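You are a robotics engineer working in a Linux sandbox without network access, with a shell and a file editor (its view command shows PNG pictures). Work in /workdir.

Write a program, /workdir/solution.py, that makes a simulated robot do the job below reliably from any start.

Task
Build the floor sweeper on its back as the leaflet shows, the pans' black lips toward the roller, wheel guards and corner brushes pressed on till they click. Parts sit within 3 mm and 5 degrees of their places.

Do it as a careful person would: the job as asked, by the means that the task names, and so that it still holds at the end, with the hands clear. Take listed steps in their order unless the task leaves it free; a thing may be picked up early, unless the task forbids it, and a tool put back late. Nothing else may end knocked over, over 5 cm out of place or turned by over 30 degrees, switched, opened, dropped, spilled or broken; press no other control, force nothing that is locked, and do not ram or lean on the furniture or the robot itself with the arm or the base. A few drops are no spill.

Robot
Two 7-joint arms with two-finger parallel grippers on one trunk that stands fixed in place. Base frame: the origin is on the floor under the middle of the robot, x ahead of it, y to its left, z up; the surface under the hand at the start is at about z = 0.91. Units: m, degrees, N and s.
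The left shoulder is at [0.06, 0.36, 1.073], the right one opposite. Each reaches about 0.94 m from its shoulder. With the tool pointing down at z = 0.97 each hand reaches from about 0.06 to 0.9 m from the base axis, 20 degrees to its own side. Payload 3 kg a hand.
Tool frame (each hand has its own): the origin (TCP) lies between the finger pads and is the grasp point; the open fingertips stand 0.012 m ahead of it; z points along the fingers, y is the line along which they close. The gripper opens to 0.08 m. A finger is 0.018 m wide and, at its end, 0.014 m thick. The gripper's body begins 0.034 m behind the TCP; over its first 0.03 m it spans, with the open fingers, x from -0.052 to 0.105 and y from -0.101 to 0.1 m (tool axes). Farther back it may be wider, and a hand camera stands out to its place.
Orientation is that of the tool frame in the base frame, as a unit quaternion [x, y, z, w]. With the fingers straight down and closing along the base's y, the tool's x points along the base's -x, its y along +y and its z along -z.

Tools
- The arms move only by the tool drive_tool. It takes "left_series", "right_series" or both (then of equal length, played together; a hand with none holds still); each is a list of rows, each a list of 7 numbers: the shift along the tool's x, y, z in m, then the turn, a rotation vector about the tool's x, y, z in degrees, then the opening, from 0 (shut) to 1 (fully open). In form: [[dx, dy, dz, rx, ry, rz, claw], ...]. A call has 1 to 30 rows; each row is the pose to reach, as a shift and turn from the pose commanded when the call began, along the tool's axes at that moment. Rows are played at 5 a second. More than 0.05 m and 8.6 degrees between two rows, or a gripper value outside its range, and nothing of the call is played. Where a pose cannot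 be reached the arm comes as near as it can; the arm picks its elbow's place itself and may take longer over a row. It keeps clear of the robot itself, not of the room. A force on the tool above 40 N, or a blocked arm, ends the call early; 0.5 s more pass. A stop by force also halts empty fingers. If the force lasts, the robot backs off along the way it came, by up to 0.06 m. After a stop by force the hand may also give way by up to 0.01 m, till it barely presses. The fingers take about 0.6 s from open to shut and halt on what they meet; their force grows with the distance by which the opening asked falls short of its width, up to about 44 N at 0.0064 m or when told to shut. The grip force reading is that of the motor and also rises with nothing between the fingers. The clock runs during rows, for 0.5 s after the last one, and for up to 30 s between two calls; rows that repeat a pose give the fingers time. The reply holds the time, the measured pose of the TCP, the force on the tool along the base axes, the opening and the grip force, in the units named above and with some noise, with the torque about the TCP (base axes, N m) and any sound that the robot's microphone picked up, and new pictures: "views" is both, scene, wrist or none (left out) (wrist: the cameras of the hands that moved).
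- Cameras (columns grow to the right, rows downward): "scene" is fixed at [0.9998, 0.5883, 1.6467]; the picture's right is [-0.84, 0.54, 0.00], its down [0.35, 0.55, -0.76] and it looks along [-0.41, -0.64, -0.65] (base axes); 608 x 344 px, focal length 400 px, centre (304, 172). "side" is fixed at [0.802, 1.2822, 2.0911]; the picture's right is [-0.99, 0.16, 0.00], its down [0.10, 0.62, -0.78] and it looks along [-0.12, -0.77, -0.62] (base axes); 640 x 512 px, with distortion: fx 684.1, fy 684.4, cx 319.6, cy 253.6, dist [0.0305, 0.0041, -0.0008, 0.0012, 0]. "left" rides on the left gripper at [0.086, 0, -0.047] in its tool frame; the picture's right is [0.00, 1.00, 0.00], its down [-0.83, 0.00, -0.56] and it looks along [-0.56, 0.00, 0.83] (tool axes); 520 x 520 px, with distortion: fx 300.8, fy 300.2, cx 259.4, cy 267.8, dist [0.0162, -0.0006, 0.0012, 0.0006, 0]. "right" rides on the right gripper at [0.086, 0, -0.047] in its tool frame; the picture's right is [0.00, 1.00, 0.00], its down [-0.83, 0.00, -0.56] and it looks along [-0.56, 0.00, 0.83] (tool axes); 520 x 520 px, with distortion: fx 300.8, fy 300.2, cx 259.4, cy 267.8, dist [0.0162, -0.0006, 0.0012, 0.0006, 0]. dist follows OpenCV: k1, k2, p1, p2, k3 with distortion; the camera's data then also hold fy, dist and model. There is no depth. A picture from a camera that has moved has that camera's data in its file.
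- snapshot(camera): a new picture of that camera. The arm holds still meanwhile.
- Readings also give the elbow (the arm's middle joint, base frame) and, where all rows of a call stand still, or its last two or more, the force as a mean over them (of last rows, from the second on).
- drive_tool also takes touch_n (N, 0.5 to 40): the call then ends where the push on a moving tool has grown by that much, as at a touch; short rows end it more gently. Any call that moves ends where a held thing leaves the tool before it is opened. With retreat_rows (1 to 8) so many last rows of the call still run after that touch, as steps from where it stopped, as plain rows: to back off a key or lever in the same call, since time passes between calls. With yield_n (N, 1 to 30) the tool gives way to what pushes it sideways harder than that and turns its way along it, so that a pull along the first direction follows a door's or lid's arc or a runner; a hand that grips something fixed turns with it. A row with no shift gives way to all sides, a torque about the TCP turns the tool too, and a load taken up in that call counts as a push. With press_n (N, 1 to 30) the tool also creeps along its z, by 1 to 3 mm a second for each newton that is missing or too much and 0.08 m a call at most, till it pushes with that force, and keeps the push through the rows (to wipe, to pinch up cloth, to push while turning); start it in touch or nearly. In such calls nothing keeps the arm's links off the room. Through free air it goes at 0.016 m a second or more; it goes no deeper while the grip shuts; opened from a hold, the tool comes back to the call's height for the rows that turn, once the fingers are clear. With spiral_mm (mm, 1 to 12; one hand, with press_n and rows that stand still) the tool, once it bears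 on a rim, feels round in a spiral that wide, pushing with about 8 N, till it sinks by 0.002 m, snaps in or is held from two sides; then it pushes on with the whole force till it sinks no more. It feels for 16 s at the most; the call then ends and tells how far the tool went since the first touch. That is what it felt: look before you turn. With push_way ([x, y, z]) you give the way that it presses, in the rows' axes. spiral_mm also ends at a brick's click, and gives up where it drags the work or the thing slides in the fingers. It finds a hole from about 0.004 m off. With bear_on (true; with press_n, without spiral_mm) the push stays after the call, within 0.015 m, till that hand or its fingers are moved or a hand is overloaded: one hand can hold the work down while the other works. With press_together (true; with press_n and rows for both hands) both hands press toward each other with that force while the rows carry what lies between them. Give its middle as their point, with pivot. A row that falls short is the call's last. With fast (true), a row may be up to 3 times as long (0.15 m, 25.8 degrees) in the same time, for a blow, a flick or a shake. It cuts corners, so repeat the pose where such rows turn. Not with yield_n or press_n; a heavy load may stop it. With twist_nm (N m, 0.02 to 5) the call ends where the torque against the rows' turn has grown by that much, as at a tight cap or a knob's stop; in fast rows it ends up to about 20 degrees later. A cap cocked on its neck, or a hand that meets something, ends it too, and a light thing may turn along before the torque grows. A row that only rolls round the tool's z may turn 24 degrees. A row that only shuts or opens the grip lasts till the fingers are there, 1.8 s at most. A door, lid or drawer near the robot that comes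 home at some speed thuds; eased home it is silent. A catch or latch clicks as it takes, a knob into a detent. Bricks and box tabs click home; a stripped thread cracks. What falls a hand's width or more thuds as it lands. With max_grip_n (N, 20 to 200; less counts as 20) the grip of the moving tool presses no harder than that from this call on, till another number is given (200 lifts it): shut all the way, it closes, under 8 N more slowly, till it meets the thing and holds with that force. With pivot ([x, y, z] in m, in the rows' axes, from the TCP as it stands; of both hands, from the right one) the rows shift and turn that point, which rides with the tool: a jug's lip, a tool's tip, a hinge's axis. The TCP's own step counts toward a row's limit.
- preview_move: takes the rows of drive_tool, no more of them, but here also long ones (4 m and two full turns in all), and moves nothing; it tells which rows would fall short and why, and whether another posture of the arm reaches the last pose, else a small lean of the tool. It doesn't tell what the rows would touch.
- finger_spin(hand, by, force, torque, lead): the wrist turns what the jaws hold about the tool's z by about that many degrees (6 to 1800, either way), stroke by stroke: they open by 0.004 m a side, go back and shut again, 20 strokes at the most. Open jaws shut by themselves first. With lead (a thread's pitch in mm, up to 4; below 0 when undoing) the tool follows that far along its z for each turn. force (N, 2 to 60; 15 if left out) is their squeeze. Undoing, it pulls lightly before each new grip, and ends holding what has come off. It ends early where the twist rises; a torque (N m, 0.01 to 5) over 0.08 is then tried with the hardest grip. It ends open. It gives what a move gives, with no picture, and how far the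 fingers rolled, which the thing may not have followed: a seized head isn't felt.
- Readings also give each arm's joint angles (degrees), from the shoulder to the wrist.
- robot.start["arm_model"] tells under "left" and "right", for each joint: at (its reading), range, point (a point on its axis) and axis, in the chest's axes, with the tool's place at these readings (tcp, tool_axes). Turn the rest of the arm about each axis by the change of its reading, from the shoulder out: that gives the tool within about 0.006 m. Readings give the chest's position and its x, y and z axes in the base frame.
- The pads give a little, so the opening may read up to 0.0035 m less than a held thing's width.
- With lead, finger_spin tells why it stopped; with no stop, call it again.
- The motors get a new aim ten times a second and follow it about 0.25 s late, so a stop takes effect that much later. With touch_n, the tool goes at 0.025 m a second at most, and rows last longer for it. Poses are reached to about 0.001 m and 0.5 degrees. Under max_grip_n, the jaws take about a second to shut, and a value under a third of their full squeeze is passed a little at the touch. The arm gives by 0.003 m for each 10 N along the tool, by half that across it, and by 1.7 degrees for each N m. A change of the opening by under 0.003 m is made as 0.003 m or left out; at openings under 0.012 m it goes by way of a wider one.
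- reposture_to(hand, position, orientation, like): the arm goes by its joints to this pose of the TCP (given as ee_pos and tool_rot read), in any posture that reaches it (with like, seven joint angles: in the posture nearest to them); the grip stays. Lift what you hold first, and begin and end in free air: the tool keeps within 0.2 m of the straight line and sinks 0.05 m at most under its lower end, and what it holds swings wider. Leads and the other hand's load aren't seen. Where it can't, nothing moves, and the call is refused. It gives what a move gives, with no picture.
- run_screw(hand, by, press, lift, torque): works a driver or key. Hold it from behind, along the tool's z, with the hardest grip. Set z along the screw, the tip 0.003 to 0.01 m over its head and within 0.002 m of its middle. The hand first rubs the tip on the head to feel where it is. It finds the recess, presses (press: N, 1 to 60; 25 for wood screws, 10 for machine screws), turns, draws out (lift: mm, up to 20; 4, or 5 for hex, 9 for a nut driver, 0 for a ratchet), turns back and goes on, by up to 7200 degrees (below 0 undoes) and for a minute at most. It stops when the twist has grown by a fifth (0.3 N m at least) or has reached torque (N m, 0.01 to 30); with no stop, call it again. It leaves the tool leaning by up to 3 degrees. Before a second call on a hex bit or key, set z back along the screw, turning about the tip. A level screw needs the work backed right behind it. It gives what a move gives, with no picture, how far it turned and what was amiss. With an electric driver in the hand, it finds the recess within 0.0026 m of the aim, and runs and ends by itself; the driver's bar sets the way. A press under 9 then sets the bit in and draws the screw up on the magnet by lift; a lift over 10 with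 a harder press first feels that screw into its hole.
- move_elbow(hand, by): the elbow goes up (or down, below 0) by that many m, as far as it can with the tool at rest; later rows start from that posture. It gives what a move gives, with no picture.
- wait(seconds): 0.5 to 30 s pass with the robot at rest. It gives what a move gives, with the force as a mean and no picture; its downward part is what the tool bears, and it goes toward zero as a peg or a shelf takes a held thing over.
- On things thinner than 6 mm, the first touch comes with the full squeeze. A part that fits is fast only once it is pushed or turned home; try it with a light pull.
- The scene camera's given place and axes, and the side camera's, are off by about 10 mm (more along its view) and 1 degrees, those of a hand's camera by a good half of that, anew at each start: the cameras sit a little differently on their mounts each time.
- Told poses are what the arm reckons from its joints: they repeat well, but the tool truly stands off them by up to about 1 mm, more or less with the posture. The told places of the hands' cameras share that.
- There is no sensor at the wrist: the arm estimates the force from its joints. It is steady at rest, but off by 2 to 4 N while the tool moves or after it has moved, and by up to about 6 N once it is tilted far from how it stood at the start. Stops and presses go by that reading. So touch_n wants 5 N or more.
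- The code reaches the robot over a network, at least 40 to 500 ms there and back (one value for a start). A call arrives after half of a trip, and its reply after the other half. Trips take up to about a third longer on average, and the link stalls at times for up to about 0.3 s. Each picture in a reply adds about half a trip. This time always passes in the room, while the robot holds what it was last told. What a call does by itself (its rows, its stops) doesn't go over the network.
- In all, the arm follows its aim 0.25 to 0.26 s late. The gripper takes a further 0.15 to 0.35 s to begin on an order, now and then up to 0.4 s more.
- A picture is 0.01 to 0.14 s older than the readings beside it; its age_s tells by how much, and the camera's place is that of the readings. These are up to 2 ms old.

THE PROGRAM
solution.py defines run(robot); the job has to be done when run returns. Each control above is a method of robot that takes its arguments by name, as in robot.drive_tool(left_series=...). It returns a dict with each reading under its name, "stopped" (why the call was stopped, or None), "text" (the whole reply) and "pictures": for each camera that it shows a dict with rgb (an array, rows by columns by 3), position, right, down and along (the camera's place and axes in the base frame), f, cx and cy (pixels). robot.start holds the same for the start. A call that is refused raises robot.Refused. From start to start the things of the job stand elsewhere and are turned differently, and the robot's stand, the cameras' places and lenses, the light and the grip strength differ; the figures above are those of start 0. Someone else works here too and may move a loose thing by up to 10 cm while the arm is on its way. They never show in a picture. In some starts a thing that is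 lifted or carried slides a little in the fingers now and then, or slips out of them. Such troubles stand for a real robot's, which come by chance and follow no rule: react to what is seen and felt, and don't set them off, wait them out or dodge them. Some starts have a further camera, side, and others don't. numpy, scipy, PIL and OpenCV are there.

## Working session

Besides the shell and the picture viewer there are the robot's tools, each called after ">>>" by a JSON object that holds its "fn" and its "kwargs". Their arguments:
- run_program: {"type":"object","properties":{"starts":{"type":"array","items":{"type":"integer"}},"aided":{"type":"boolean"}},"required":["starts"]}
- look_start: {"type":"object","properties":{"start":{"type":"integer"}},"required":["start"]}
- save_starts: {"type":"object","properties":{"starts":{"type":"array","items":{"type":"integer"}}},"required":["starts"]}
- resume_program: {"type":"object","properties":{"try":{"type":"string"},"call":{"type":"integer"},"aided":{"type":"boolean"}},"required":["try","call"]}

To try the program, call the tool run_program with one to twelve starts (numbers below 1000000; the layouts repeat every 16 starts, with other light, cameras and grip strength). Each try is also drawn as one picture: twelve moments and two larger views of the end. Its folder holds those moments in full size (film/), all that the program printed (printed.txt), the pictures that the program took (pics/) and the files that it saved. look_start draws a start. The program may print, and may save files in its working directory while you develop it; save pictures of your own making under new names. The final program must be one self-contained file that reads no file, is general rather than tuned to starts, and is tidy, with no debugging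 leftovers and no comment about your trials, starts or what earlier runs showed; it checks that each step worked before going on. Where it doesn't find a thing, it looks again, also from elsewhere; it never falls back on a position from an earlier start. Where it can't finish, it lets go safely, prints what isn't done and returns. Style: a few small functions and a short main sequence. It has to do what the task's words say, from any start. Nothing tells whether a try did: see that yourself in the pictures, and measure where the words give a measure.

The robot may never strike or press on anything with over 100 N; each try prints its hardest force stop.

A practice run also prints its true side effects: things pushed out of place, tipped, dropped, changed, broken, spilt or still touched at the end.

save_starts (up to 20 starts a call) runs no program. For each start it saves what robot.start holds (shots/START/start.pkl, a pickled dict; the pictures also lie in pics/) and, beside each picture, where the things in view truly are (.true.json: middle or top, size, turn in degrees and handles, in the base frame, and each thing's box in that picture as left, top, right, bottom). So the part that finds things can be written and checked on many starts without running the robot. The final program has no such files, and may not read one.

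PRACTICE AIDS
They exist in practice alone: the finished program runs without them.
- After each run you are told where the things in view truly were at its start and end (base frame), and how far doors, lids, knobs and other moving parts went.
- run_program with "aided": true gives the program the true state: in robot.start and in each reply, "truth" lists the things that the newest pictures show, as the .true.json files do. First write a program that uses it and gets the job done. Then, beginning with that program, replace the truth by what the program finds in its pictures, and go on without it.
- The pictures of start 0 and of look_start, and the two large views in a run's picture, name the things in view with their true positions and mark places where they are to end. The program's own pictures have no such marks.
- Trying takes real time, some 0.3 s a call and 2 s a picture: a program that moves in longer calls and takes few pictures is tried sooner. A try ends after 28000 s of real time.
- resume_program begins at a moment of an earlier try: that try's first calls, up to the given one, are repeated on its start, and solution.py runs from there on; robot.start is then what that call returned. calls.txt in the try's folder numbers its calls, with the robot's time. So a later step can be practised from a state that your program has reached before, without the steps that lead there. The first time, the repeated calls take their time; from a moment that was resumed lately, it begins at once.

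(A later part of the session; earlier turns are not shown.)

```bash
cd /workdir; ls; wc -l src/*.py x/*.py; cat build.sh
```

```text
__pycache__
a.txt
a_old.py
b.txt
b_old.py
ba0.py
build.sh
cal.py
cch.py
chk.py
d005.npy
dev.py
ds.py
ed.py
ev.py
fallen.py
g_old.py
lg.py
lib0.py
mont.py
pics
runs
sh2.py
shots
show.py
solution.py
src
start0
t1.py
t10.py
t11.py
t12.py
t13.py
t14.py
t15.py
t16.py
t17.py
t18.py
t19.py
t2.py
t20.py
t21.py
t22.py
t23.py
t24.py
t3.py
t30.py
t31.py
t4.py
t5.py
t6.py
t7.py
t8.py
t9.py
tl.py
tu1.py
tu2.py
tu3.py
tune.py
v
x
x005.npy
zoom.py
  204 src/a_geom.py
  235 src/b_vision.py
  113 src/c_search.py
  160 src/d_arm.py
  188 src/e_plan.py
  282 src/f_bench.py
  124 src/g_fallen.py
  446 src/h_work.py
   54 x/debug.py
   46 x/drop.py
   13 x/hand.py
   15 x/prec.py
   45 x/survey.py
   25 x/touch.py
 1950 total
#!/bin/bash
# build.sh [extra files]: joins the modules into solution.py
cd /workdir; cat src/[a-y]_*.py "$@" > solution.py; python3 -m py_compile solution.py; wc -l solution.py
```

```bash
cd /workdir; cat src/a_geom.py src/b_vision.py
```

```text
"""Builds the floor sweeper: comb, roller, pans, wheels, wheel guards and corner brushes.

Poses are 4 x 4 matrices in the base frame. Shapes are written in mm, all else is in m.
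Parts are found by their colours and then measured by fitting their shapes to the edges
that a hand camera sees: on the counter, again in the fingers, and at last in their places.
"""
import copy
import functools
import itertools
from collections import Counter, namedtuple
from dataclasses import dataclass, field

import cv2
import numpy as np
from scipy.ndimage import uniform_filter1d
from scipy.optimize import least_squares, linear_sum_assignment
from scipy.spatial import ConvexHull
from scipy.spatial.transform import Rotation

MM = 0.001
COUNTER_Z = 0.91


# ---------------------------------------------------------------- poses

def shift(x=0.0, y=0.0, z=0.0):
    pose = np.eye(4)
    pose[:3, 3] = x, y, z
    return pose


def turn(x=0.0, y=0.0, z=0.0):
    """The turn by a rotation vector in degrees."""
    pose = np.eye(4)
    pose[:3, :3] = cv2.Rodrigues(np.radians([x, y, z]))[0]
    return pose


def from_steps(steps):
    """The pose for a shift in m and a rotation vector in degrees."""
    return shift(*steps[:3]) @ turn(*steps[3:])


def to_steps(pose):
    return np.r_[pose[:3, 3], Rotation.from_matrix(pose[:3, :3]).as_rotvec(degrees=True)]


def inverse(pose):
    return np.linalg.inv(pose)


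def moved(pose, points):
    return np.asarray(points) @ pose[:3, :3].T + pose[:3, 3]


def at(pose):
    return pose[:3, 3]


def heading(vector):
    return np.degrees(np.arctan2(vector[1], vector[0]))


def apart(a, b):
    return np.linalg.norm(at(a) - at(b))


def unit(vectors):
    return vectors / np.maximum(np.linalg.norm(vectors, axis=-1, keepdims=True), 1e-12)


def first(entry):
    return entry[0]


def ramp(values, low, high):
    return np.clip((values - low) / (high - low), 0, 1)


# ---------------------------------------------------------------- shapes

class Solid:
    """A convex piece of one material, with points along its edges."""

    def __init__(self, corners_mm, material):
        self.material = material
        self.corners = np.array(corners_mm, float) * MM
        hull = ConvexHull(self.corners)
        self.planes = np.unique(hull.equations.round(6), axis=0)
        self.middle = self.corners.mean(0)
        self.radius = np.linalg.norm(self.corners - self.middle, axis=1).max()
        self.edges = np.vstack([self._edge_points(hull, a, b) for a in range(len(hull.simplices))
                                for b in hull.neighbors[a] if a < b
                                and hull.equations[a, :3] @ hull.equations[b, :3] < 0.9999])

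    def _edge_points(self, hull, a, b):
        """Rows of: point, direction of the edge, and the normals of its two faces."""
        start, end = self.corners[np.intersect1d(hull.simplices[a], hull.simplices[b])]
        count = int(np.clip(np.linalg.norm(end - start) / (2.5 * MM), 1, 40))
        points = start + np.outer((np.arange(count) + 0.5) / count, end - start)
        rest = np.r_[unit(end - start), hull.equations[a, :3], hull.equations[b, :3]]
        return np.c_[points, np.tile(rest, (count, 1))]

    def entry(self, eye, rays):
        """How far along each unit ray the solid begins; infinite where the ray misses it."""
        reach = np.full(len(rays), np.inf)
        way = self.middle - eye
        near = way @ way - (rays @ way) ** 2 < self.radius ** 2
        if near.any():
            slope = rays[near] @ self.planes[:, :3].T
            meet = -(self.planes[:, :3] @ eye + self.planes[:, 3]) / np.where(slope == 0, 1e-12, slope)
            enters = np.where(slope < 0, meet, -np.inf).max(1)
            leaves = np.where(slope >= 0, meet, np.inf).min(1)
            reach[near] = np.where((enters < leaves) & (enters > 0), enters, np.inf)
        return reach

    def top(self, pose, x, y):
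        """The highest z of the solid, set at a pose, over places x, y; minus infinity beside it."""
        a, b, c, d = (self.planes @ inverse(pose)).T
        z = -(np.multiply.outer(x, a) + np.multiply.outer(y, b) + d) / np.where(abs(c) < 1e-6, 1e-6, c)
        upper = z[..., c > -1e-6].min(-1)
        return np.where(upper >= z[..., c <= -1e-6].max(-1), upper, -np.inf)


def box(x, y, z, material):
    """A box; a single number for a side stands for that far either way."""
    spans = [(-span, span) if np.isscalar(span) else span for span in (x, y, z)]
    return Solid(list(itertools.product(*spans)), material)


def lathe(axis, rings, material, middle=(0, 0, 0), sides=32):
    """A round piece about the axis 0, 1 or 2, from rings of (place along it, radius)."""
    angles = np.linspace(0, 2 * np.pi, sides, endpoint=False)
    corners = [(radius * np.cos(a), radius * np.sin(a), place) for place, radius in rings for a in angles]
    return Solid(np.roll(corners, axis + 1, axis=1) + middle, material)


def mirrored(solids, axis):
    """The solids, and their mirror images across the axis."""
    flip = np.where(np.arange(3) == axis, -1, 1)
    return solids + [Solid(solid.corners / MM * flip, solid.material) for solid in solids]


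def pin(x, y, foot):
    """A polished pin, whose side mirrors the red round it."""
    return [lathe(2, [(foot, 3.9), (foot + 8, 3.9)], "red", (x, y, 0), 12),
            lathe(2, [(foot + 8, 4), (foot + 9.4, 3)], "pin", (x, y, 0), 16)]


def housing_shape():
    quarter = [box((86, 90), (4.5, 53.5), (28, 40), "red"), box((86, 90), (62.5, 88), (28, 40), "red"),
               box((121, 125), (62.5, 88), (28, 40), "red"), box((62, 86), (7, 9), (4, 9), "red"),
               box((93, 117), (92, 115), (29, 32), "red"),
               lathe(2, [(29, 12), (32, 12)], "red", (105, 115, 0), 24), *pin(105, 115, 32)]
    side = [box((86, 90), 88, (4, 28), "red"), box((121, 125), 88, (4, 28), "red"),
            box((121, 125), 53.5, (28, 40), "red"), box((96, 121), 10, (4, 40), "red"), *pin(105.5, 0, 40)]
    end = [box(125, (88, 92), (4, 40), "red"), box(86, (26, 29), (4, 13), "red"),
           box(119, (92, 96), (11, 24), "plain")]
    return [box(125, 92, (0, 4), "red"), *mirrored(mirrored(quarter, 1) + side, 0), *mirrored(end, 1)]


def guard_shape():
    return [*mirrored([box((10, 23.5), 92, (0, 4), "black")], 0), *mirrored([box(10, (83, 92), (0, 4), "black")], 1),
            box(10, 33.3, (0, 4), "black"), box(14, 16.5, (4, 14), "black")]


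def pan_shape():
    return [box(85, 28.5, (34, 36), "grey"), *mirrored([box((83, 85), 28.5, (0, 34), "grey")], 0),
            box(83, (26.5, 28.5), (0, 34), "grey"), box(83, (-24, 26.5), (0, 2), "plain"),
            box(21, 3.5, (36, 47.5), "grey"), box(77.5, (-28.6, -21.5), (33.9, 36.2), "black")]


def wheel_shape():
    return [lathe(1, [(-7, 22.5), (-5.5, 24), (5.5, 24), (7, 22.5)], "tyre"),
            lathe(1, [(-7.1, 18), (7.1, 18)], "hub"),
            lathe(1, [(-15, 4.5), (-12.5, 7), (12.5, 7), (15, 4.5)], "hub", sides=16),
            lathe(1, [(-19, 3.5), (19, 3.5)], "pin", sides=16)]


def roller_shape():
    end = [lathe(0, [(74, 10.5), (79, 10.5)], "wood", sides=24), lathe(0, [(79, 4), (92.5, 4)], "vague", sides=12),
           lathe(0, [(92.5, 3.9), (94, 3.9)], "steel", sides=64)]
    return [lathe(0, [(-76.5, 21), (76.5, 21)], "black"), *mirrored(end, 0)]


LEAFLET_LEAN = 0.5
SHAPES = {
    "housing": housing_shape(),
    "comb": [box(85, 6, (0, 4.5), "yellow"),
             Solid([(x, side * y, z) for x in (-83.7, 83.7) for y, z in ((6, 4.5), (3.8, 9)) for side in (1, -1)], "yellow")],
    "roller": roller_shape(),
    "cradle": [box(94, 26.5, (0, 5), "wood"), *mirrored([box((85, 92), 16, (5, 27), "wood"),
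               *mirrored([box((85, 92), (4.5, 16), (27, 34), "wood")], 1)], 0)],
    "pan": pan_shape(),
    "wheel": wheel_shape(),
    "rack": [box(145, 26, (0, 5), "wood"), *mirrored([box(140, (15.5, 21.5), (5, 28), "wood"), *mirrored(
        [box((42.5, 109.5), (15.5, 21.5), (28, 35), "wood"), box((118.5, 140), (15.5, 21.5), (28, 35), "wood")], 0),
        box(33.5, (15.5, 21.5), (28, 35), "wood")], 1)],
    "guard": guard_shape(),
    "brush": [lathe(2, [(0, 11.5), (1.5, 13), (9.5, 13)], "blue", sides=72), lathe(2, [(9.5, 11.2), (21, 18), (23, 9)], "bristle")],
    "leaflet": [Solid([(x, y, z) for x in (-216, 216) for y, z in ((0, 0), (270 * LEAFLET_LEAN, 270), (170, 0))], "plain"),
                box(600, (175, 300), (0, 500), "plain")],
    "bottle": [lathe(2, [(0, 40), (170, 40)], "plain", sides=12)],
}


# ---------------------------------------------------------------- pictures

# Mixes of red, green and blue that are higher on a material than beside it.
SIGNATURES = {"red": (1, -1, 0), "yellow": (0, 1, -1), "blue": (-1, 0, 1), "wood": (1, 0, -1),
              "black": (-0.33, -0.33, -0.33), "bristle": (-0.2, -0.2, -0.6)}
# The same for one material in front of another.
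PAIR_SIGNATURES = {("pin", "red"): (-1, 1, 0), ("tyre", "red"): (-1, 1, 0), ("hub", "red"): (-1, 1, 0),
                   ("steel", "red"): (-1, 1, 0), ("grey", "red"): (-1, 1, 0), ("black", "red"): (-1, 0.3, 0),
                   ("yellow", "red"): (-0.5, 1, -0.5), ("wood", "red"): (-0.6, 1, -0.2), ("bristle", "red"): (-1, 1, 0),
                   ("black", "wood"): (-1, 0, 0.3), ("bristle", "black"): (0.33, 0.33, 0.33),
                   ("tyre", "wood"): (-1, 0, 1), ("pin", "wood"): (-1, 0, 1), ("steel", "wood"): (-1, 0, 1),
                   ("hub", "tyre"): (1, 0, -0.5), ("tyre", "hub"): (-1, 0, 0.5), ("bristle", "blue"): (1, 0, -1),
                   ("grey", "black"): (0.33, 0.33, 0.33), ("tyre", "black"): (0.33, 0.33, 0.33)}
UNSURE = {"grey", "tyre", "hub", "steel"}

# Edges in a shape's own frame: points on them, their ways along and outward, and their signatures.
Outline = namedtuple("Outline", "points along outward signatures")
Fit = namedtuple("Fit", "pose score")


def camera_pose(picture):
    pose = shift(*picture["position"])
    pose[:3, :3] = Rotation.from_matrix(np.column_stack([picture[k] for k in ("right", "down", "along")])).as_matrix()
    return pose


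def blurred(image, width):
    return cv2.GaussianBlur(image, (0, 0), width)


def balanced(rgb):
    """The picture, scaled so that the counter is a neutral grey of about 1."""
    image = rgb.astype(np.float32)
    pixels = image[::4, ::4].reshape(-1, 3)
    pixels = pixels[(np.ptp(pixels, axis=1) < 0.3 * pixels.max(1)) & (pixels.max(1) < 250)]
    bright = pixels[pixels.sum(1) >= np.percentile(pixels.sum(1), 70)]
    return image / np.median(bright, axis=0)


class View:
    """A picture with its camera. For a hand camera, tool is the hand's pose and blind what hides things."""

    def __init__(self, picture, camera, tool=None, blind=()):
        self.picture, self.camera, self.tool, self.blind = picture, camera, tool, list(blind)
        self.focal = np.array([picture["f"], picture.get("fy", picture["f"])])
        self.centre = np.array([picture["cx"], picture["cy"]])
        self.dist = np.array(picture.get("dist", np.zeros(5)))
        self.image = blurred(balanced(picture["rgb"]), 0.8)
        self.size = np.array(self.image.shape[1::-1])

    def clear(self):
        """A map of where the fingers hide nothing."""
        clear = np.ones(self.image.shape[:2], np.uint8)
        for solids, pose in self.blind:
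            for solid in solids:
                cv2.fillConvexPoly(clear, cv2.convexHull(self.project(moved(pose, solid.corners))[0].astype(np.int32)), 0)
        return clear

    def project(self, points):
        """The pixels of points, and which of them lie in the picture."""
        local = moved(inverse(self.camera), points)
        x, y = np.moveaxis(np.clip(local[..., :2] / np.maximum(local[..., 2:], 0.005), -3, 3), -1, 0)
        k1, k2, p1, p2, k3 = self.dist
        rr = x * x + y * y
        bulge = 1 + rr * (k1 + rr * (k2 + rr * k3))
        pixels = self.centre + self.focal * np.stack([x * bulge + 2 * p1 * x * y + p2 * (rr + 2 * x * x),
                                                      y * bulge + 2 * p2 * x * y + p1 * (rr + 2 * y * y)], -1)
        return pixels, (local[..., 2] > 0.01) & (rr < 3) & ((pixels > 5) & (pixels < self.size - 6)).all(-1)


def sample(image, pixels):
    return cv2.remap(image, pixels.astype(np.float32), None, cv2.INTER_LINEAR, borderMode=cv2.BORDER_REPLICATE)


def first_hits(eye, points, things):
    """For rays from the eye through points: the distance and the material of what they meet first."""
    reach, material = np.full(len(points), np.inf), np.full(len(points), "", object)
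    for solids, pose in things:
        local_eye, rays = moved(inverse(pose), eye), unit(points - eye) @ pose[:3, :3]
        for solid in solids:
            entry = solid.entry(local_eye, rays)
            material[entry < reach] = solid.material
            reach = np.minimum(reach, entry)
    return reach, material


def signature(front, behind):
    """The colour mix that falls across an edge, then 1 if it may as well rise; None if there is no edge."""
    if (front, behind) in PAIR_SIGNATURES:
        return (*PAIR_SIGNATURES[front, behind], 0)
    if front in SIGNATURES and front != behind:
        return (*SIGNATURES[front], 0)
    if front in UNSURE:
        return 0.33, 0.33, 0.33, 1
    return None


def outline(view, solids, pose, others):
    """The edges of a shape that the view should show."""
    edges = np.vstack([solid.edges for solid in solids])
    front = np.repeat([solid.material for solid in solids], [len(solid.edges) for solid in solids])
    points, along, normal_a, normal_b = np.split(edges, 4, axis=1)
    sight = points - moved(inverse(pose), at(view.camera))
    faces_a, faces_b = (normal_a * sight).sum(1) < 0, (normal_b * sight).sum(1) < 0
    crease = faces_a & faces_b & (((normal_a * normal_b).sum(1) < 0.1) & (front == "grey"))
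    keep = ((faces_a != faces_b) | crease) & view.project(moved(pose, points))[1]
    points, along, sight, front, crease = points[keep], along[keep], sight[keep], front[keep], crease[keep]
    outward = unit(np.cross(along, sight))
    outward *= np.sign((outward * (normal_a + normal_b)[keep]).sum(1))[:, None]
    distance = np.linalg.norm(sight, axis=1)
    beside = points + outward * (1.5 * distance / view.focal[0])[:, None]
    reach, material = first_hits(at(view.camera), moved(pose, np.r_[points, beside]),
                                 [(solids, pose), *others, *view.blind])
    (reach_on, reach_beside), behind = np.split(reach, 2), material[len(points):]
    signatures = [signature(a, b) for a, b in zip(front, behind)]
    flush = (front == behind) & ~crease & (reach_beside < distance + 3 * MM)
    keep = (reach_on > distance - 0.7 * MM) & (reach_beside > distance - 4 * MM) & (behind != "vague") & ~flush
    keep &= np.array([s is not None for s in signatures], bool)
    return Outline(points[keep], along[keep], outward[keep], np.array([s for s, k in zip(signatures, keep) if k]).reshape(-1, 4))


def in_picture(view, edges, pose):
    """The pixels of edges at a pose, and the ways along them and out across them."""
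    pixels, ahead, beside = (view.project(moved(pose, edges.points + way * 0.1 * MM))[0] for way in (0, edges.along, edges.outward))
    along = unit(ahead - pixels)
    across = along[:, ::-1] * [1, -1]
    return pixels, along, across * np.sign((across * (beside - pixels)).sum(1))[:, None]


def contrast(inner, outer, signatures):
    """How far the colour falls from inside an edge to outside it, in the way that is expected there."""
    fall = ((inner - outer) * signatures[..., :3]).sum(-1)
    return np.where(signatures[..., 3] > 0, abs(fall), fall)


def differ(inner, outer, signatures):
    """How surely the broad colours on the two sides of edges differ as expected, and not by shading alone."""
    mix = signatures[..., :3] - signatures[..., :3].mean(-1, keepdims=True)
    a, b = ((colour * mix).sum(-1) / (colour.sum(-1) + 0.3) for colour in (inner, outer))
    hue = ramp((a - b + 0.015) / (np.maximum(abs(a), abs(b)) + 0.015), 0.3, 0.5)
    return hue * ramp(contrast(inner, outer, signatures) / (inner + outer + 0.3).mean(-1), 0, 0.02)


def share(found, edges):
    """The share of the edges that were found, where those along y weigh as much as all others."""
    weights = np.c_[edges.along[:, 1] ** 2, 1 - edges.along[:, 1] ** 2]
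    return np.sqrt(((found @ weights + 0.15) / (weights.sum(0) + 0.5)).prod(-1))


def find_edges(view, edges, pose, window):
    """Looks across each expected edge: the pixel found, the way across it, and how clear it is."""
    pixels, along, across = in_picture(view, edges, pose)
    steps = np.arange(-window - 7, window + 8)
    line = pixels[:, None] + steps[None, :, None] * across[:, None]
    colours = sum(sample(view.image, line + k * along[:, None]) for k in (-1.5, 0, 1.5)) / 3
    broad, signatures = uniform_filter1d(colours, 5, axis=1), edges.signatures[:, None]
    fall = contrast(colours[:, 5:-7], colours[:, 7:-5], signatures)
    clarity = fall[:, 1:-1] / (colours[:, 7:-7].mean(2) + 0.15)
    clarity = np.clip(clarity, 0, 0.4) * (fall[:, 1:-1] >= np.maximum(fall[:, :-2], fall[:, 2:]))
    real = differ(broad[:, 3:-11], broad[:, 11:-3], signatures)
    rows, best = np.arange(len(pixels)), (real * np.sqrt(clarity) * np.exp(-(steps[7:-7] / (window + 1)) ** 2)).argmax(1)
    before, top, after = fall[rows, best], fall[rows, best + 1], fall[rows, best + 2]
    offset = best - window + np.clip(0.5 * (before - after) / np.minimum(before - 2 * top + after, -1e-6), -1, 1)
    return pixels + offset[:, None] * across, across, (real * ramp(clarity, 0.02, 0.08))[rows, best]


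def misses(view, edges, pose, found, across):
    """How many pixels the edges that were found lie from those at a pose, and how a step of the pose moves these."""
    relative = inverse(view.camera) @ pose
    local = moved(relative, edges.points)
    pull = np.c_[across, -(across * local[:, :2]).sum(1) / local[:, 2]] * view.focal[0] / local[:, 2:] @ relative[:3, :3]
    miss = ((found - view.project(moved(pose, edges.points))[0]) * across).sum(1)
    return miss, np.c_[pull, np.radians(np.cross(edges.points, pull))]


def joined(rows):
    return [np.concatenate(column) for column in zip(*rows)]


def fit(views, solids, guess, doubt, others=(), windows=(12, 8, 5, 3, 2)):
    """Fits a shape to the edges in views. Doubt is the guess's, in mm and degrees along its own axes."""
    pose, doubt = guess, np.r_[np.array(doubt[:3]) * MM, doubt[3:]]
    for window in windows:
        seen = [(view, edges) for view in views if len((edges := outline(view, solids, pose, others)).points) >= 8]
        if not seen:
            return Fit(guess, 0.0)
        found = [find_edges(view, edges, pose, window) for view, edges in seen]
        clarity = joined(found)[2]
        for scale in (window, window / 2, window / 4, window / 4):
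            miss, slopes = joined(misses(*entry, pose, *lines[:2]) for entry, lines in zip(seen, found))
            weight = clarity / (1 + (miss / scale) ** 2) ** 2 / (1 + scale)
            normal = slopes.T @ (slopes * weight[:, None]) + np.diag(doubt ** -2)
            back = to_steps(inverse(pose) @ guess) / doubt ** 2
            pose = pose @ from_steps(np.linalg.solve(normal, slopes.T @ (weight * miss) + back))
    return Fit(pose, share(clarity * (abs(miss) < 1.5), Outline(*joined(edges for _, edges in seen))))


def grid(x=(0,), y=(0,), z=(0,), roll=(0,), pitch=(0,), yaw=(0,)):
    """All poses that these shifts in mm and turns in degrees combine to."""
    steps = np.array(list(itertools.product(x, y, z, roll, pitch, yaw)), float)
    poses = np.tile(np.eye(4), (len(steps), 1, 1))
    poses[:, :3, :3], poses[:, :3, 3] = Rotation.from_rotvec(steps[:, 3:], degrees=True).as_matrix(), steps[:, :3] * MM
    return poses


def rate(view, solids, guess, trials, others=(), count=150):
    """For trial poses round a guess: about what share of a shape's edges the view shows, and where these lie."""
    edges = outline(view, solids, guess, others)
    if len(edges.points) < 8:
        return np.zeros(len(trials)), np.zeros((len(trials), 1))
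    edges = Outline(*(rows[::len(rows) // count + 1] for rows in edges))
    across = in_picture(view, edges, guess)[2]

    def rate_some(poses):
        pixels, inside = view.project(edges.points @ poses[:, :3, :3].swapaxes(1, 2) + poses[:, None, :3, 3])
        inner, outer = (sample(view.image, pixels + side * across) for side in (-3, 3))
        clarity = ramp(contrast(inner, outer, edges.signatures) / (inner + outer + 0.3).mean(2), 0.015, 0.06)
        return share(inside * clarity * differ(inner, outer, edges.signatures), edges), (pixels * across).sum(2)

    return joined(rate_some(trials[k:k + 100]) for k in range(0, len(trials), 100))


def hunt(view, solids, guess, trials, doubt, others=(), count=3):
    """Fits a shape from a guess, and from those trial poses round it at which the view shows most of its edges."""
    fits = [fit([view], solids, guess, doubt, others, (8, 5, 3, 2))]
    merits, offsets = rate(view, solids, guess, trials, others)
    for _ in range(count):
        best = merits.argmax()
        if merits[best] > 0:
            fits.append(fit([view], solids, trials[best], doubt, others, (6, 4, 3, 2)))
            merits[((offsets - offsets[best]) ** 2).mean(1) < 16] = 0
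    return max(fits, key=lambda found: found.score)
```

```bash
cd /workdir; cat src/c_search.py src/d_arm.py src/e_plan.py
```

```text
# ---------------------------------------------------------------- finding things

# A mark: a clue shows at this height on these patches (x, y, length, width) and not on those; in mm.
Mark = namedtuple("Mark", "clue height on off")


def rim(length, width, gap=3, band=6):
    """Four patches round a rectangle."""
    return [*[(0, s * (width + band + 2 * gap) / 2, length, band) for s in (1, -1)],
            *[(s * (length + band + 2 * gap) / 2, 0, band, width) for s in (1, -1)]]


def corners_of(x, y, length, width):
    return [(a * x, b * y, length, width) for a in (1, -1) for b in (1, -1)]


MARKS = {
    "bottle": [Mark("green", 20, [(0, 0, 50, 50)], []), Mark("green", 100, [(0, 0, 50, 50)], [])],
    "housing": [Mark("red", 30, [(0, 0, 250, 184)], rim(250, 184, 8, 25)),
                Mark("red", 33, corners_of(105, 112, 22, 26), corners_of(60, 120, 40, 20) + corners_of(150, 80, 24, 40))],
    "comb": [Mark("yellow", 6, [(0, 0, 168, 10)], rim(170, 12, 4, 8))],
    "roller": [Mark("dark", 30, [(0, 0, 156, 38)], rim(160, 50, 8, 10))],
    "rack": [Mark("wood", 25, [(0, 19, 280, 8), (0, -19, 280, 8)], rim(290, 56, 10, 10))],
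    "cradle": [Mark("wood", 8, [(87, 0, 14, 52), (-87, 0, 14, 52), (0, 24, 160, 6), (0, -24, 160, 6)], rim(188, 54, 8, 10)),
               Mark("dark", 30, [(0, 0, 156, 38)], rim(160, 50, 8, 10))],
    "guard": [Mark("dark", 3, [(17, 0, 10, 180), (-17, 0, 10, 180), (0, 0, 24, 60)], rim(47, 184)),
              Mark("dark", 3, [(0, 0, 44, 60), (0, 88, 44, 6), (0, -88, 44, 6)], [(0, 58, 14, 42), (0, -58, 14, 42)])],
    "pan": [Mark("dark", 36, [(0, 0, 154, 4)], [(0, 13, 160, 10), (0, -13, 160, 10), (88, 0, 10, 14), (-88, 0, 10, 14)])],
    "brush": [Mark("blue", 6, [(0, 0, 26, 26)], rim(34, 34, 4, 6)), Mark("tuft", 22, [(0, 0, 26, 26)], rim(40, 40, 4, 6))],
}


def clue_in(view, clue):
    """A map from 0 to 1 of a colour or texture that gives things away."""
    red, green, blue = cv2.split(view.image)
    total = red + green + blue + 0.1
    warm = np.minimum(red - blue, green - blue) / total
    if clue == "green":
        return ramp((green - np.maximum(red, blue)) / total, 0.05, 0.12)
    if clue == "red":
        return ramp(np.minimum(red - green, red - 2 * green + blue) / total, 0.02, 0.08)
    if clue == "yellow":
        return ramp(warm, 0.15, 0.23)
    if clue == "wood":
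        return ramp(warm, 0.035, 0.07) * ramp((red - green) / total, 0.01, 0.04) * (warm < 0.22)
    if clue == "blue":
        return ramp((blue - red) / total, 0.06, 0.14)
    light = cv2.blur(cv2.dilate(cv2.blur(total, (5, 5)), np.ones((61, 61), np.uint8)), (61, 61))
    if clue == "dark":
        colour = np.maximum.reduce([abs(red - green), abs(green - blue), abs(blue - red)]) / (total + 0.3)
        return (1 - ramp(total / light, 0.3, 0.55)) * (1 - ramp(colour, 0.07, 0.14))
    if clue == "tuft":
        rough = blurred(abs(total - blurred(total, 2)), 3) / light
        return ramp(1 - total / light, 0.15, 0.35) * ramp(rough, 0.004, 0.015)
    return np.clip((blurred(total, 1.5) - blurred(total, 5)) / light, -0.05, 0.05) * view.clear


def clue_map(views, clue, points):
    """A clue at points in the room, as the mean over the views that show them; near views count more."""
    total, weights = 0.0, 1e-9
    for view in views:
        pixels, inside = view.project(points)
        weight = inside * sample(view.clear, pixels) / ((points - at(view.camera)) ** 2).sum(-1) ** 2
        total, weights = total + weight * sample(clue_in(view, clue), pixels), weights + weight
    return (total / weights).astype(np.float32)


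def stencil(patches, yaw, cell):
    """A kernel that takes the mean over turned patches."""
    half = int(max((np.hypot(abs(x) + a / 2, abs(y) + b / 2) for x, y, a, b in patches), default=0) * MM / cell) + 1
    kernel = np.zeros((2 * half + 1, 2 * half + 1), np.uint8)
    for x, y, length, width in patches:
        corners = [(x + a * length / 2, y + b * width / 2, 0) for a, b in ((1, 1), (1, -1), (-1, -1), (-1, 1))]
        pixels = moved(turn(z=yaw), corners)[:, :2] * MM / cell + half
        cv2.fillConvexPoly(kernel, (pixels * 16).round().astype(np.int32), 1, shift=4)
    return kernel.astype(np.float32) / max(kernel.sum(), 1)


def search(views, marks, frame, size, yaws, count, cell=2.5 * MM):
    """The likeliest places of a thing on the counter round a frame, best first, as (merit, pose)."""
    xs, ys = (np.arange(-half, half, cell) for half in size)
    ground = np.stack([*np.meshgrid(xs, ys), np.zeros((len(ys), len(xs)))], -1)
    maps = {key: clue_map(views, key[0], moved(frame, ground + (0, 0, key[1] * MM))) for key in {m[:2] for m in marks}}
    merits = np.ones((len(yaws), len(ys), len(xs)), np.float32)
    for merit, yaw in zip(merits, yaws):
        for mark in marks:
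            on, off = (cv2.filter2D(maps[mark[:2]], -1, stencil(patches, yaw, cell), borderType=cv2.BORDER_CONSTANT)
                       for patches in (mark.on, mark.off))
            merit *= np.maximum(on - off, 0) ** (1 / len(marks))
    found, best = [], merits.max(0)
    for _ in range(count):
        row, column = np.unravel_index(best.argmax(), best.shape)
        yaw = yaws[merits[:, row, column].argmax()]
        found.append((best[row, column], frame @ shift(xs[column], ys[row]) @ turn(z=yaw)))
        cv2.circle(best, (int(column), int(row)), int(0.025 / cell), 0, -1)
    return found


def find_leaflet(views, housing, cell=5 * MM):
    """The leaflet leans behind the housing, on the plane where its print agrees between the views."""
    xs, heights = np.meshgrid(np.arange(-0.6, 0.6, cell), np.arange(0, 0.25, cell))
    sheet = np.stack([xs, heights * LEAFLET_LEAN, heights], -1)
    columns, found = abs(np.subtract.outer(np.arange(-0.21, 0.2101, cell), (-0.136, 0, 0.136))).min(1) < 0.041, []
    prints = [clue_in(view, "print") for view in views]
    for y, yaw in itertools.product(np.arange(0.13, 0.42, cell), range(-8, 9, 2)):
        foot = housing @ shift(y=y) @ turn(z=yaw)
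        seen = [view.project(moved(foot, sheet)) for view in views]
        layers = np.array([sample(image, pixels) * inside for image, (pixels, inside) in zip(prints, seen)])
        agreement = np.convolve((layers.sum(0) ** 2 - (layers ** 2).sum(0)).sum(0), columns, "same")
        found.append((agreement.max(), foot @ shift(x=xs[0, agreement.argmax()])))
    return max(found, key=first)[1]


# ---------------------------------------------------------------- arms

DOWN = turn(y=180)
OPEN = 0.08
STRETCH = 0.7185  # from shoulder to wrist
FELL_SHORT = "it fell short"
PARKED_JOINTS = [-70, -45, 0, 153, 0, 70, 0]
HAND = [Solid([(a * x, b * y, z) for x, y, z in ((15, 93, -34.5), (18, 98, -37), (19, 101, -43), (22, 102, -70), (32, 100, -110))
               for a in (1, -1) for b in (1, -1)], "vague"),
        box((-52, -20), 17, (-80, -42), "vague"), box((70, 107), 16, (-84, -47), "vague")]


@functools.cache
def fingers(width, margin=0.0):
    """The two fingers at an opening, in the tool's frame."""
    inner = width / MM / 2
    rings = [(12 + margin, 9, 14), (-5, 9, 14.5), (-20, 11, 22), (-36, 11, 25)]
    return mirrored([Solid([(side * (half + margin), y, z) for z, half, thick in pair for side in (1, -1)
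                            for y in (inner - margin, inner + thick + margin)], "vague")
                     for pair in itertools.pairwise(rings)], 1)


def skin(solids):
    """Points on the edges of solids, and on their faces toward z."""
    x, y = np.mgrid[-110:110:7, -110:110:7].reshape(2, -1) * MM
    points = np.vstack([rows for s in solids for rows in (s.corners, s.edges[::2, :3], np.c_[x, y, s.top(np.eye(4), x, y)])])
    return points[np.isfinite(points[:, 2])]


@functools.cache
def jaws_skin(width):
    return skin(fingers(width))


HAND_SKIN = skin(HAND)


def stance(point, yaw, lean=(0, 0, 0)):
    """A tool's pose: a yaw, 0 with the camera toward -x, then a lean from straight down as a rotation vector."""
    return shift(*point) @ turn(z=yaw) @ turn(*lean) @ DOWN


def yaw_and_lean(pose):
    axis = np.cross([0, 0, -1], pose[:3, 2])
    lean = unit(axis) * np.degrees(np.arctan2(np.linalg.norm(axis), -pose[2, 2]))
    yaw = heading((turn(*-lean) @ pose @ DOWN)[:3, 0])
    return yaw, moved(turn(z=-yaw), lean)


class Arm:
    def __init__(self, robot, side):
        self.robot, self.side = robot, side
        self.outward = 1 if side == "left" else -1
        self.shoulder = np.add(robot.start["chest position"], robot.start["arm_model"][side]["point"][1])
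        self.read(robot.start)
        self.aim, self.opening, self.heard = self.pose, OPEN, ""
        self.told_mount = inverse(self.pose) @ camera_pose(robot.start["pictures"][side])
        self.mount = self.told_mount
        self.load, self.held, self.span, self.origin = None, None, None, None

    def read(self, reply):
        self.pose = shift(*reply[self.side + "_ee_pos"])
        self.pose[:3, :3] = Rotation.from_quat(reply[self.side + "_tool_rot"]).as_matrix()
        self.width = reply[self.side + "_width"]
        self.reply = reply

    def holds(self):
        return self.load is not None and 0.6 < self.width / (self.span * MM) < 1.4

    def body(self):
        """Points on the hand and on what it holds, in the tool's frame."""
        load = [moved(self.held, solid.edges[:, :3]) for solid in SHAPES[self.load.kind]] if self.load else []
        return np.vstack([HAND_SKIN, jaws_skin(round(self.width, 3)), *load])

    def wrist(self, poses):
        """For poses: the wrist's distance from the shoulder, and the last joint's angle from its middle."""
        x, y, z = np.einsum("...ij,...i->j...", poses[..., :3, :3], poses[..., :3, 3] - self.shoulder)
        return np.hypot(np.hypot(x, y) - 0.088, z - 0.207), (heading((-x, -y)) - 180 + 45 * self.outward) % 360 - 180

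    def reaches(self, poses):
        distance, twist = self.wrist(poses)
        return (0.235 < distance) & (distance < STRETCH) & (abs(twist) < 154)

    def drawn_to(self, pose, nearest=0.0):
        """The pose, shifted level toward or away from the shoulder as far as the arm's length asks."""
        outward = unit((at(pose) - self.shoulder) * (1, 1, 0))
        for _ in range(4):
            distance = self.wrist(pose)[0]
            pose = shift(*outward * (np.clip(distance, nearest, STRETCH - 0.2 * MM) - distance)) @ pose
        return pose

    def between(self, start, goal, pace):
        """Poses along the straight way to the goal, turning the way that the last joint allows."""
        (yaw_a, lean_a), (yaw_b, lean_b) = yaw_and_lean(start), yaw_and_lean(goal)
        swing = heading(at(goal) - self.shoulder) - heading(at(start) - self.shoulder)
        rough = self.wrist(goal)[1] - self.wrist(start)[1] + swing
        spin = rough + (yaw_b - yaw_a - rough + 180) % 360 - 180
        count = int(max(apart(start, goal) / pace, (abs(spin) + np.linalg.norm(lean_b - lean_a)) / 7.5)) + 1
        return [stance(at(start) + k * (at(goal) - at(start)), yaw_a + k * spin, lean_a + k * (lean_b - lean_a))
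                for k in np.arange(1, count + 1) / count]

    def path(self, *poses, pace=0.04):
        return [pose for a, b in itertools.pairwise(poses) for pose in self.between(a, b, pace)]

    def play(self, poses, **options):
        """Drives through poses, a row for each. Returns why it did not get to the end, or None."""
        patience = 0 if "press_n" in options else 2
        while poses:
            origin, batch, poses = inverse(self.aim), self.between(self.aim, poses[0], 0.045) + poses[1:22], poses[22:]
            rows = [[*to_steps(origin @ pose).tolist(), self.opening / OPEN] for pose in batch]
            self.read(self.robot.drive_tool(**{self.side + "_series": rows}, **options))
            self.heard += str(self.reply.get("heard", ""))
            miss = to_steps(inverse(batch[-1]) @ self.pose)
            off = max(np.linalg.norm(miss[:3]) / (1.5 * MM), np.linalg.norm(miss[3:]))
            stopped = self.reply["stopped"]
            # Rows count from the commanded pose, which is not told; it lies between the asked and the measured one.
            self.aim = self.pose if stopped or off > 1 else batch[-1] @ from_steps(0.4 * miss)
            if stopped or off > 3 and not patience:
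                return stopped or FELL_SHORT
            if off > 3:
                note("short", from_steps(miss))
                poses, patience = batch[-1:] + poses, patience - 1
        return None

    def move(self, *goals, pace=0.04, **options):
        return self.play(self.path(self.aim, *goals, pace=pace), **options)

    def press(self, force, rows=10, **options):
        """Pushes straight down with a force."""
        return self.play([self.aim] * rows, press_n=force, push_way=(-self.aim[2, :3]).tolist(), **options)

    def grip(self, opening):
        self.opening = opening
        self.play([self.aim] * 2)

    def view(self, picture):
        margin = 8 if self.mount is self.told_mount else 1.5
        tool = camera_pose(picture) @ inverse(self.told_mount)
        return View(picture, tool @ self.mount, tool, [(fingers(round(self.width, 3), margin), tool)])

    def look(self):
        view = self.view(self.robot.snapshot(camera=self.side)["pictures"][self.side])
        if self.load:
            self.load.pose = view.tool @ self.held
        return view

    def parked(self):
        bearing = 70 * self.outward
        return stance(self.shoulder + moved(turn(z=bearing), (0.32, 0, 0.02)), bearing)

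    def unwind(self):
        """Rises over everything, and goes to a posture in which no joint is near its end."""
        pose = shift(z=0.2) @ self.parked()
        self.move(self.drawn_to(shift(z=at(pose)[2] - at(self.aim)[2]) @ self.aim))
        turned = Rotation.from_matrix(pose[:3, :3]).as_quat().tolist()
        self.read(self.robot.reposture_to(hand=self.side, position=at(pose).tolist(), orientation=turned, like=PARKED_JOINTS))
        note("unwound", self.side, self.reply[self.side + "_joint angles"], inverse(pose) @ self.pose, self.reply["stopped"])
        self.aim = self.pose


# ---------------------------------------------------------------- the parts and how to hold them

class Trouble(Exception):
    """A step went wrong in a way that calls for a new look and a new try."""


@dataclass(eq=False)
class Thing:
    """Something on the counter; seat is its pose in the housing's frame once it is built in."""
    kind: str
    pose: np.ndarray
    seat: np.ndarray = None
    clicked: bool = False
    fell: bool = False
    tried: list = field(default_factory=list)  # the arms that have gone for it, with the tool's pose


class Relief:
    """How high things stand on the counter round the housing, on a millimetre grid."""

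    def __init__(self, housing, things):
        self.to_grid = shift(0.75, 0.5) @ turn(z=-heading(housing[:3, 0])) @ shift(*-at(housing)[:2], -COUNTER_Z)
        heights = np.zeros((1100, 1500), np.float32)
        for solids, pose in things:
            for solid in solids:
                cells = np.clip(moved(self.to_grid @ pose, solid.corners)[:, 1::-1] / MM, 0, np.subtract(heights.shape, 1))
                area = tuple(slice(int(low), int(high) + 1) for low, high in zip(cells.min(0), cells.max(0)))
                y, x = np.mgrid[area] * MM
                heights[area] = np.maximum(heights[area], solid.top(self.to_grid @ pose, x, y))
        self.swollen = [cv2.dilate(heights, cv2.getStructuringElement(cv2.MORPH_ELLIPSE, (n, n))) for n in (3, 11)]

    def room(self, pose, points):
        """How far points at a pose are above everything, if that were 1 mm wider, and if it were 5 mm wider."""
        x, y, z = moved(self.to_grid @ pose, points).T
        rows, columns = np.clip(y / MM + 0.5, 0, 1099).astype(int), np.clip(x / MM + 0.5, 0, 1499).astype(int)
        return [(z - heights[rows, columns]).min() for heights in self.swollen]

    def rest(self, spots, points):
        """For spots on the counter, how high a body with these points round its middle comes to rest over each."""
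        cells = (moved(self.to_grid, spots)[:, None, :2] + (points @ self.to_grid[:3, :3].T)[:, :2]) / MM
        return (sample(self.swollen[0], cells) - points[:, 2]).max(1)


def seats(xs, ys, z, yaw=0):
    return [shift(x * MM, y * MM, z * MM) @ turn(z=yaw) for x in xs for y in ys]


def up_to(limit, step):
    return np.arange(-limit, limit + step / 2, step)


ENDS = (turn(z=0), turn(z=180))


@dataclass
class Kind:
    """How a kind of part is held and where it goes; in mm and degrees in its own frame."""
    seats: list  # its places in the housing's frame
    depth: float  # how far above its seat it can first meet the housing
    perch: float  # how far above its seat it stays at the least if it has missed the way in
    ends: tuple  # two points of it that tell whether it is down
    width: float  # what the fingers close on, along its y
    tips: float  # how low the fingertips may go
    twins: tuple = ENDS  # turns that leave it looking the same
    offsets: tuple = (0,)  # places along its x where it may be held
    leans: tuple = (0,)  # turns of the tool about its y
    rolls: tuple = (0,)  # turns of the tool about its x, which the closing fingers make it follow
    clicks: bool = False


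LONG = ((-85, 0, 0), (85, 0, 0))
KINDS = {
    "comb": Kind(seats([0], [0], 4), 36, 3.5, LONG, 11.5, 1.5, ENDS, up_to(80, 10), up_to(40, 5), up_to(12, 2)),
    "roller": Kind(seats([0], [0], 34.5), 10, 7.5, LONG, 41.5, -8, ENDS, up_to(60, 15), up_to(40, 5), up_to(42, 1)),
    "pan": Kind(seats([0], [58.5], 4) + seats([0], [-58.5], 4, 180), 36, 5, LONG, 7.5, 37.5,
                ENDS[:1], up_to(10, 10), up_to(30, 5), up_to(6, 3)),
    "wheel": Kind(seats([-105.5, 105.5], [58, -58], 32, 90), 15, 6.5, ((0, -17, 0), (0, 17, 0)), 14, 10,
                  tuple(end @ turn(y=a) for end in ENDS for a in up_to(30, 15))),
    "guard": Kind(seats([-105.5, 105.5], [0], 40), 16, 6.5, ((0, -40, 0), (0, 40, 0)), 32.5, 5.5, leans=up_to(20, 10), clicks=True),
    "brush": Kind(seats([-105, 105], [115, -115], 32), 9, 6.5, ((0, 0, 0), (0, 0, 0)), 35, 8.5,
                  tuple(turn(z=a) for a in range(0, 360, 15)), leans=up_to(30, 10), clicks=True),
}
LEDGES = seats([-105.5, 105.5], [30, -30], 40)  # where the comb can lie across the walls for a new grip
SPARE = 7 * MM
HOVER = 55 * MM

# A plan takes a part as if it were turned by twin, with the tool at grasp in that frame, to a target in the
# housing's frame, or with none to a free spot. With a skew, the closing fingers only swing the part by that angle.
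Plan = namedtuple("Plan", "cost arm part width twin grasp target skew", defaults=[None] * 6 + [0])
NO_PLAN = Plan(np.inf)


def opening_for(width, skew=0):
    return round((width + abs(skew) / 2) * MM + SPARE, 3)


def gap(kind, pose, other):
    """How far the ends of a part at one pose are from its ends at another, as two vectors."""
    ends = np.array(KINDS[kind].ends) * MM
    return min((moved(pose, ends) - moved(other, way) for way in (ends, ends[::-1])), key=np.linalg.norm)


def about(point, rotation):
    return shift(*point) @ rotation @ shift(*-np.array(point))


@functools.cache
def grasps(kind):
    """The ways to hold a part, as (cost, the tool's pose in the part's frame), the plainest first."""
    spec, ways = KINDS[kind], []
    for offset, lean, end, higher in itertools.product(spec.offsets, spec.leans, ENDS, (0, 1.5, 3, 4.5)):
        pose = turn(y=lean) @ end @ DOWN
        height = spec.tips + higher - moved(pose, [(-9, 0, 12), (9, 0, 12)])[:, 2].min()
        ways.append((abs(offset) / 20 + abs(lean) / 10 + higher ** 2 / 6, shift(offset * MM, 0, height * MM) @ pose))
    return sorted(ways, key=first)


@functools.cache
def ways_round(kind, offset, skew):
    """The turns of a part that the fingers may take it as having, and their costs."""
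    spec, is_round = KINDS[kind], kind == "roller"
    point = (offset, 0, 0 if is_round else (spec.tips + 4) * MM)
    turns = [twin @ about(point, turn(z=skew) @ turn(x=roll)) for twin in spec.twins for roll in spec.rolls]
    return np.array(turns), np.tile(np.abs(spec.rolls) / (20 if is_round else 4), len(spec.twins))


def hazard(pose, jaws, relief):
    """How near the hand comes to things at a pose and on its way there; infinite if it would meet them."""
    hand, wide_hand = np.min([relief.room(pose @ shift(z=-back), HAND_SKIN) for back in (0, 0.02, HOVER)], axis=0)
    tips, wide_tips = relief.room(pose, jaws) if hand > 0.7 * MM else (0, 0)
    return 8 * MM / hand + (wide_hand < 0) + 0.5 * (wide_tips < 0) if tips > 0.7 * MM else np.inf


def easiest(arm, poses, costs, limit, jaws, relief):
    """Of some poses with their costs, the least awkward one that stays under a limit, as (cost, index)."""
    distance, twist = arm.wrist(poses)
    costs = costs + (twist / 150) ** 2 + 3 * (1 + poses[:, 2, 2]) + ramp(distance, 0.7, 0.72)
    costs += 3 * ~arm.reaches(shift(z=HOVER) @ poses)
    costs[~(arm.reaches(poses) & arm.reaches(poses @ shift(z=-0.01)))] = np.inf
    best = np.inf, 0
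    for index in np.argsort(costs):
        if costs[index] >= min(best[0], limit):
            break
        best = min(best, (costs[index] + hazard(poses[index], jaws, relief), index))
    return best


def staleness(part, arm, poses):
    """A cost for tool poses that are like those with which an arm has gone for a part before."""
    return 1.5 * sum(abs(poses - pose).max((1, 2)) < 0.3 for hand, pose in part.tried if hand is arm)


def plan(bench, part, targets, relief, skew=0):
    """The best arm and grasp to take a part from where it lies to one of the targets."""
    best, width = NO_PLAN, KINDS[part.kind].width
    jaws = jaws_skin(opening_for(width, skew))
    places = np.array([target @ twin for target in targets for twin in KINDS[part.kind].twins])
    for (cost, grasp), arm in itertools.product(grasps(part.kind), bench.arms):
        turns, costs = ways_round(part.kind, grasp[0, 3], skew)
        cost += 0.7 * (arm is not bench.active)
        if cost < best.cost:
            poses = part.pose @ turns @ grasp
            cost, take = easiest(arm, poses, cost + costs + staleness(part, arm, poses), best.cost, jaws, relief)
        if cost < best.cost:
            cost, place = easiest(arm, bench.housing.pose @ places @ grasp, cost, best.cost, jaws, relief)
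        if cost < best.cost:
            best = Plan(cost, arm, part, width, turns[take], grasp, places[place], skew)
    return best


def free_seats(bench, kind):
    taken = [part.seat for part in bench.all(kind) if part.seat is not None]
    return [seat for seat in KINDS[kind].seats if all(apart(seat, other) > 0.01 for other in taken)]


def plan_fitting(bench, parts):
    """The best move for one of some like parts: straight to a seat, else by way of a ledge or a swing."""
    kind, reliefs = parts[0].kind, [(part, bench.relief(part)) for part in parts]
    ways = [[plan(bench, part, [seat], relief) for seat in free_seats(bench, kind)] for part, relief in reliefs]
    rows, columns = linear_sum_assignment([[min(way.cost, 100) for way in row] for row in ways])
    best = min((ways[row][column] for row, column in zip(rows, columns)), key=first)
    for (part, relief), skews in itertools.product(reliefs, ((0,), (15, -15), (10, -10, 20, -20))):
        if best is NO_PLAN:
            targets = LEDGES if kind == "comb" else free_seats(bench, kind)
            best = min((plan(bench, part, targets, relief, skew) for skew in skews), key=first)
    return best
```

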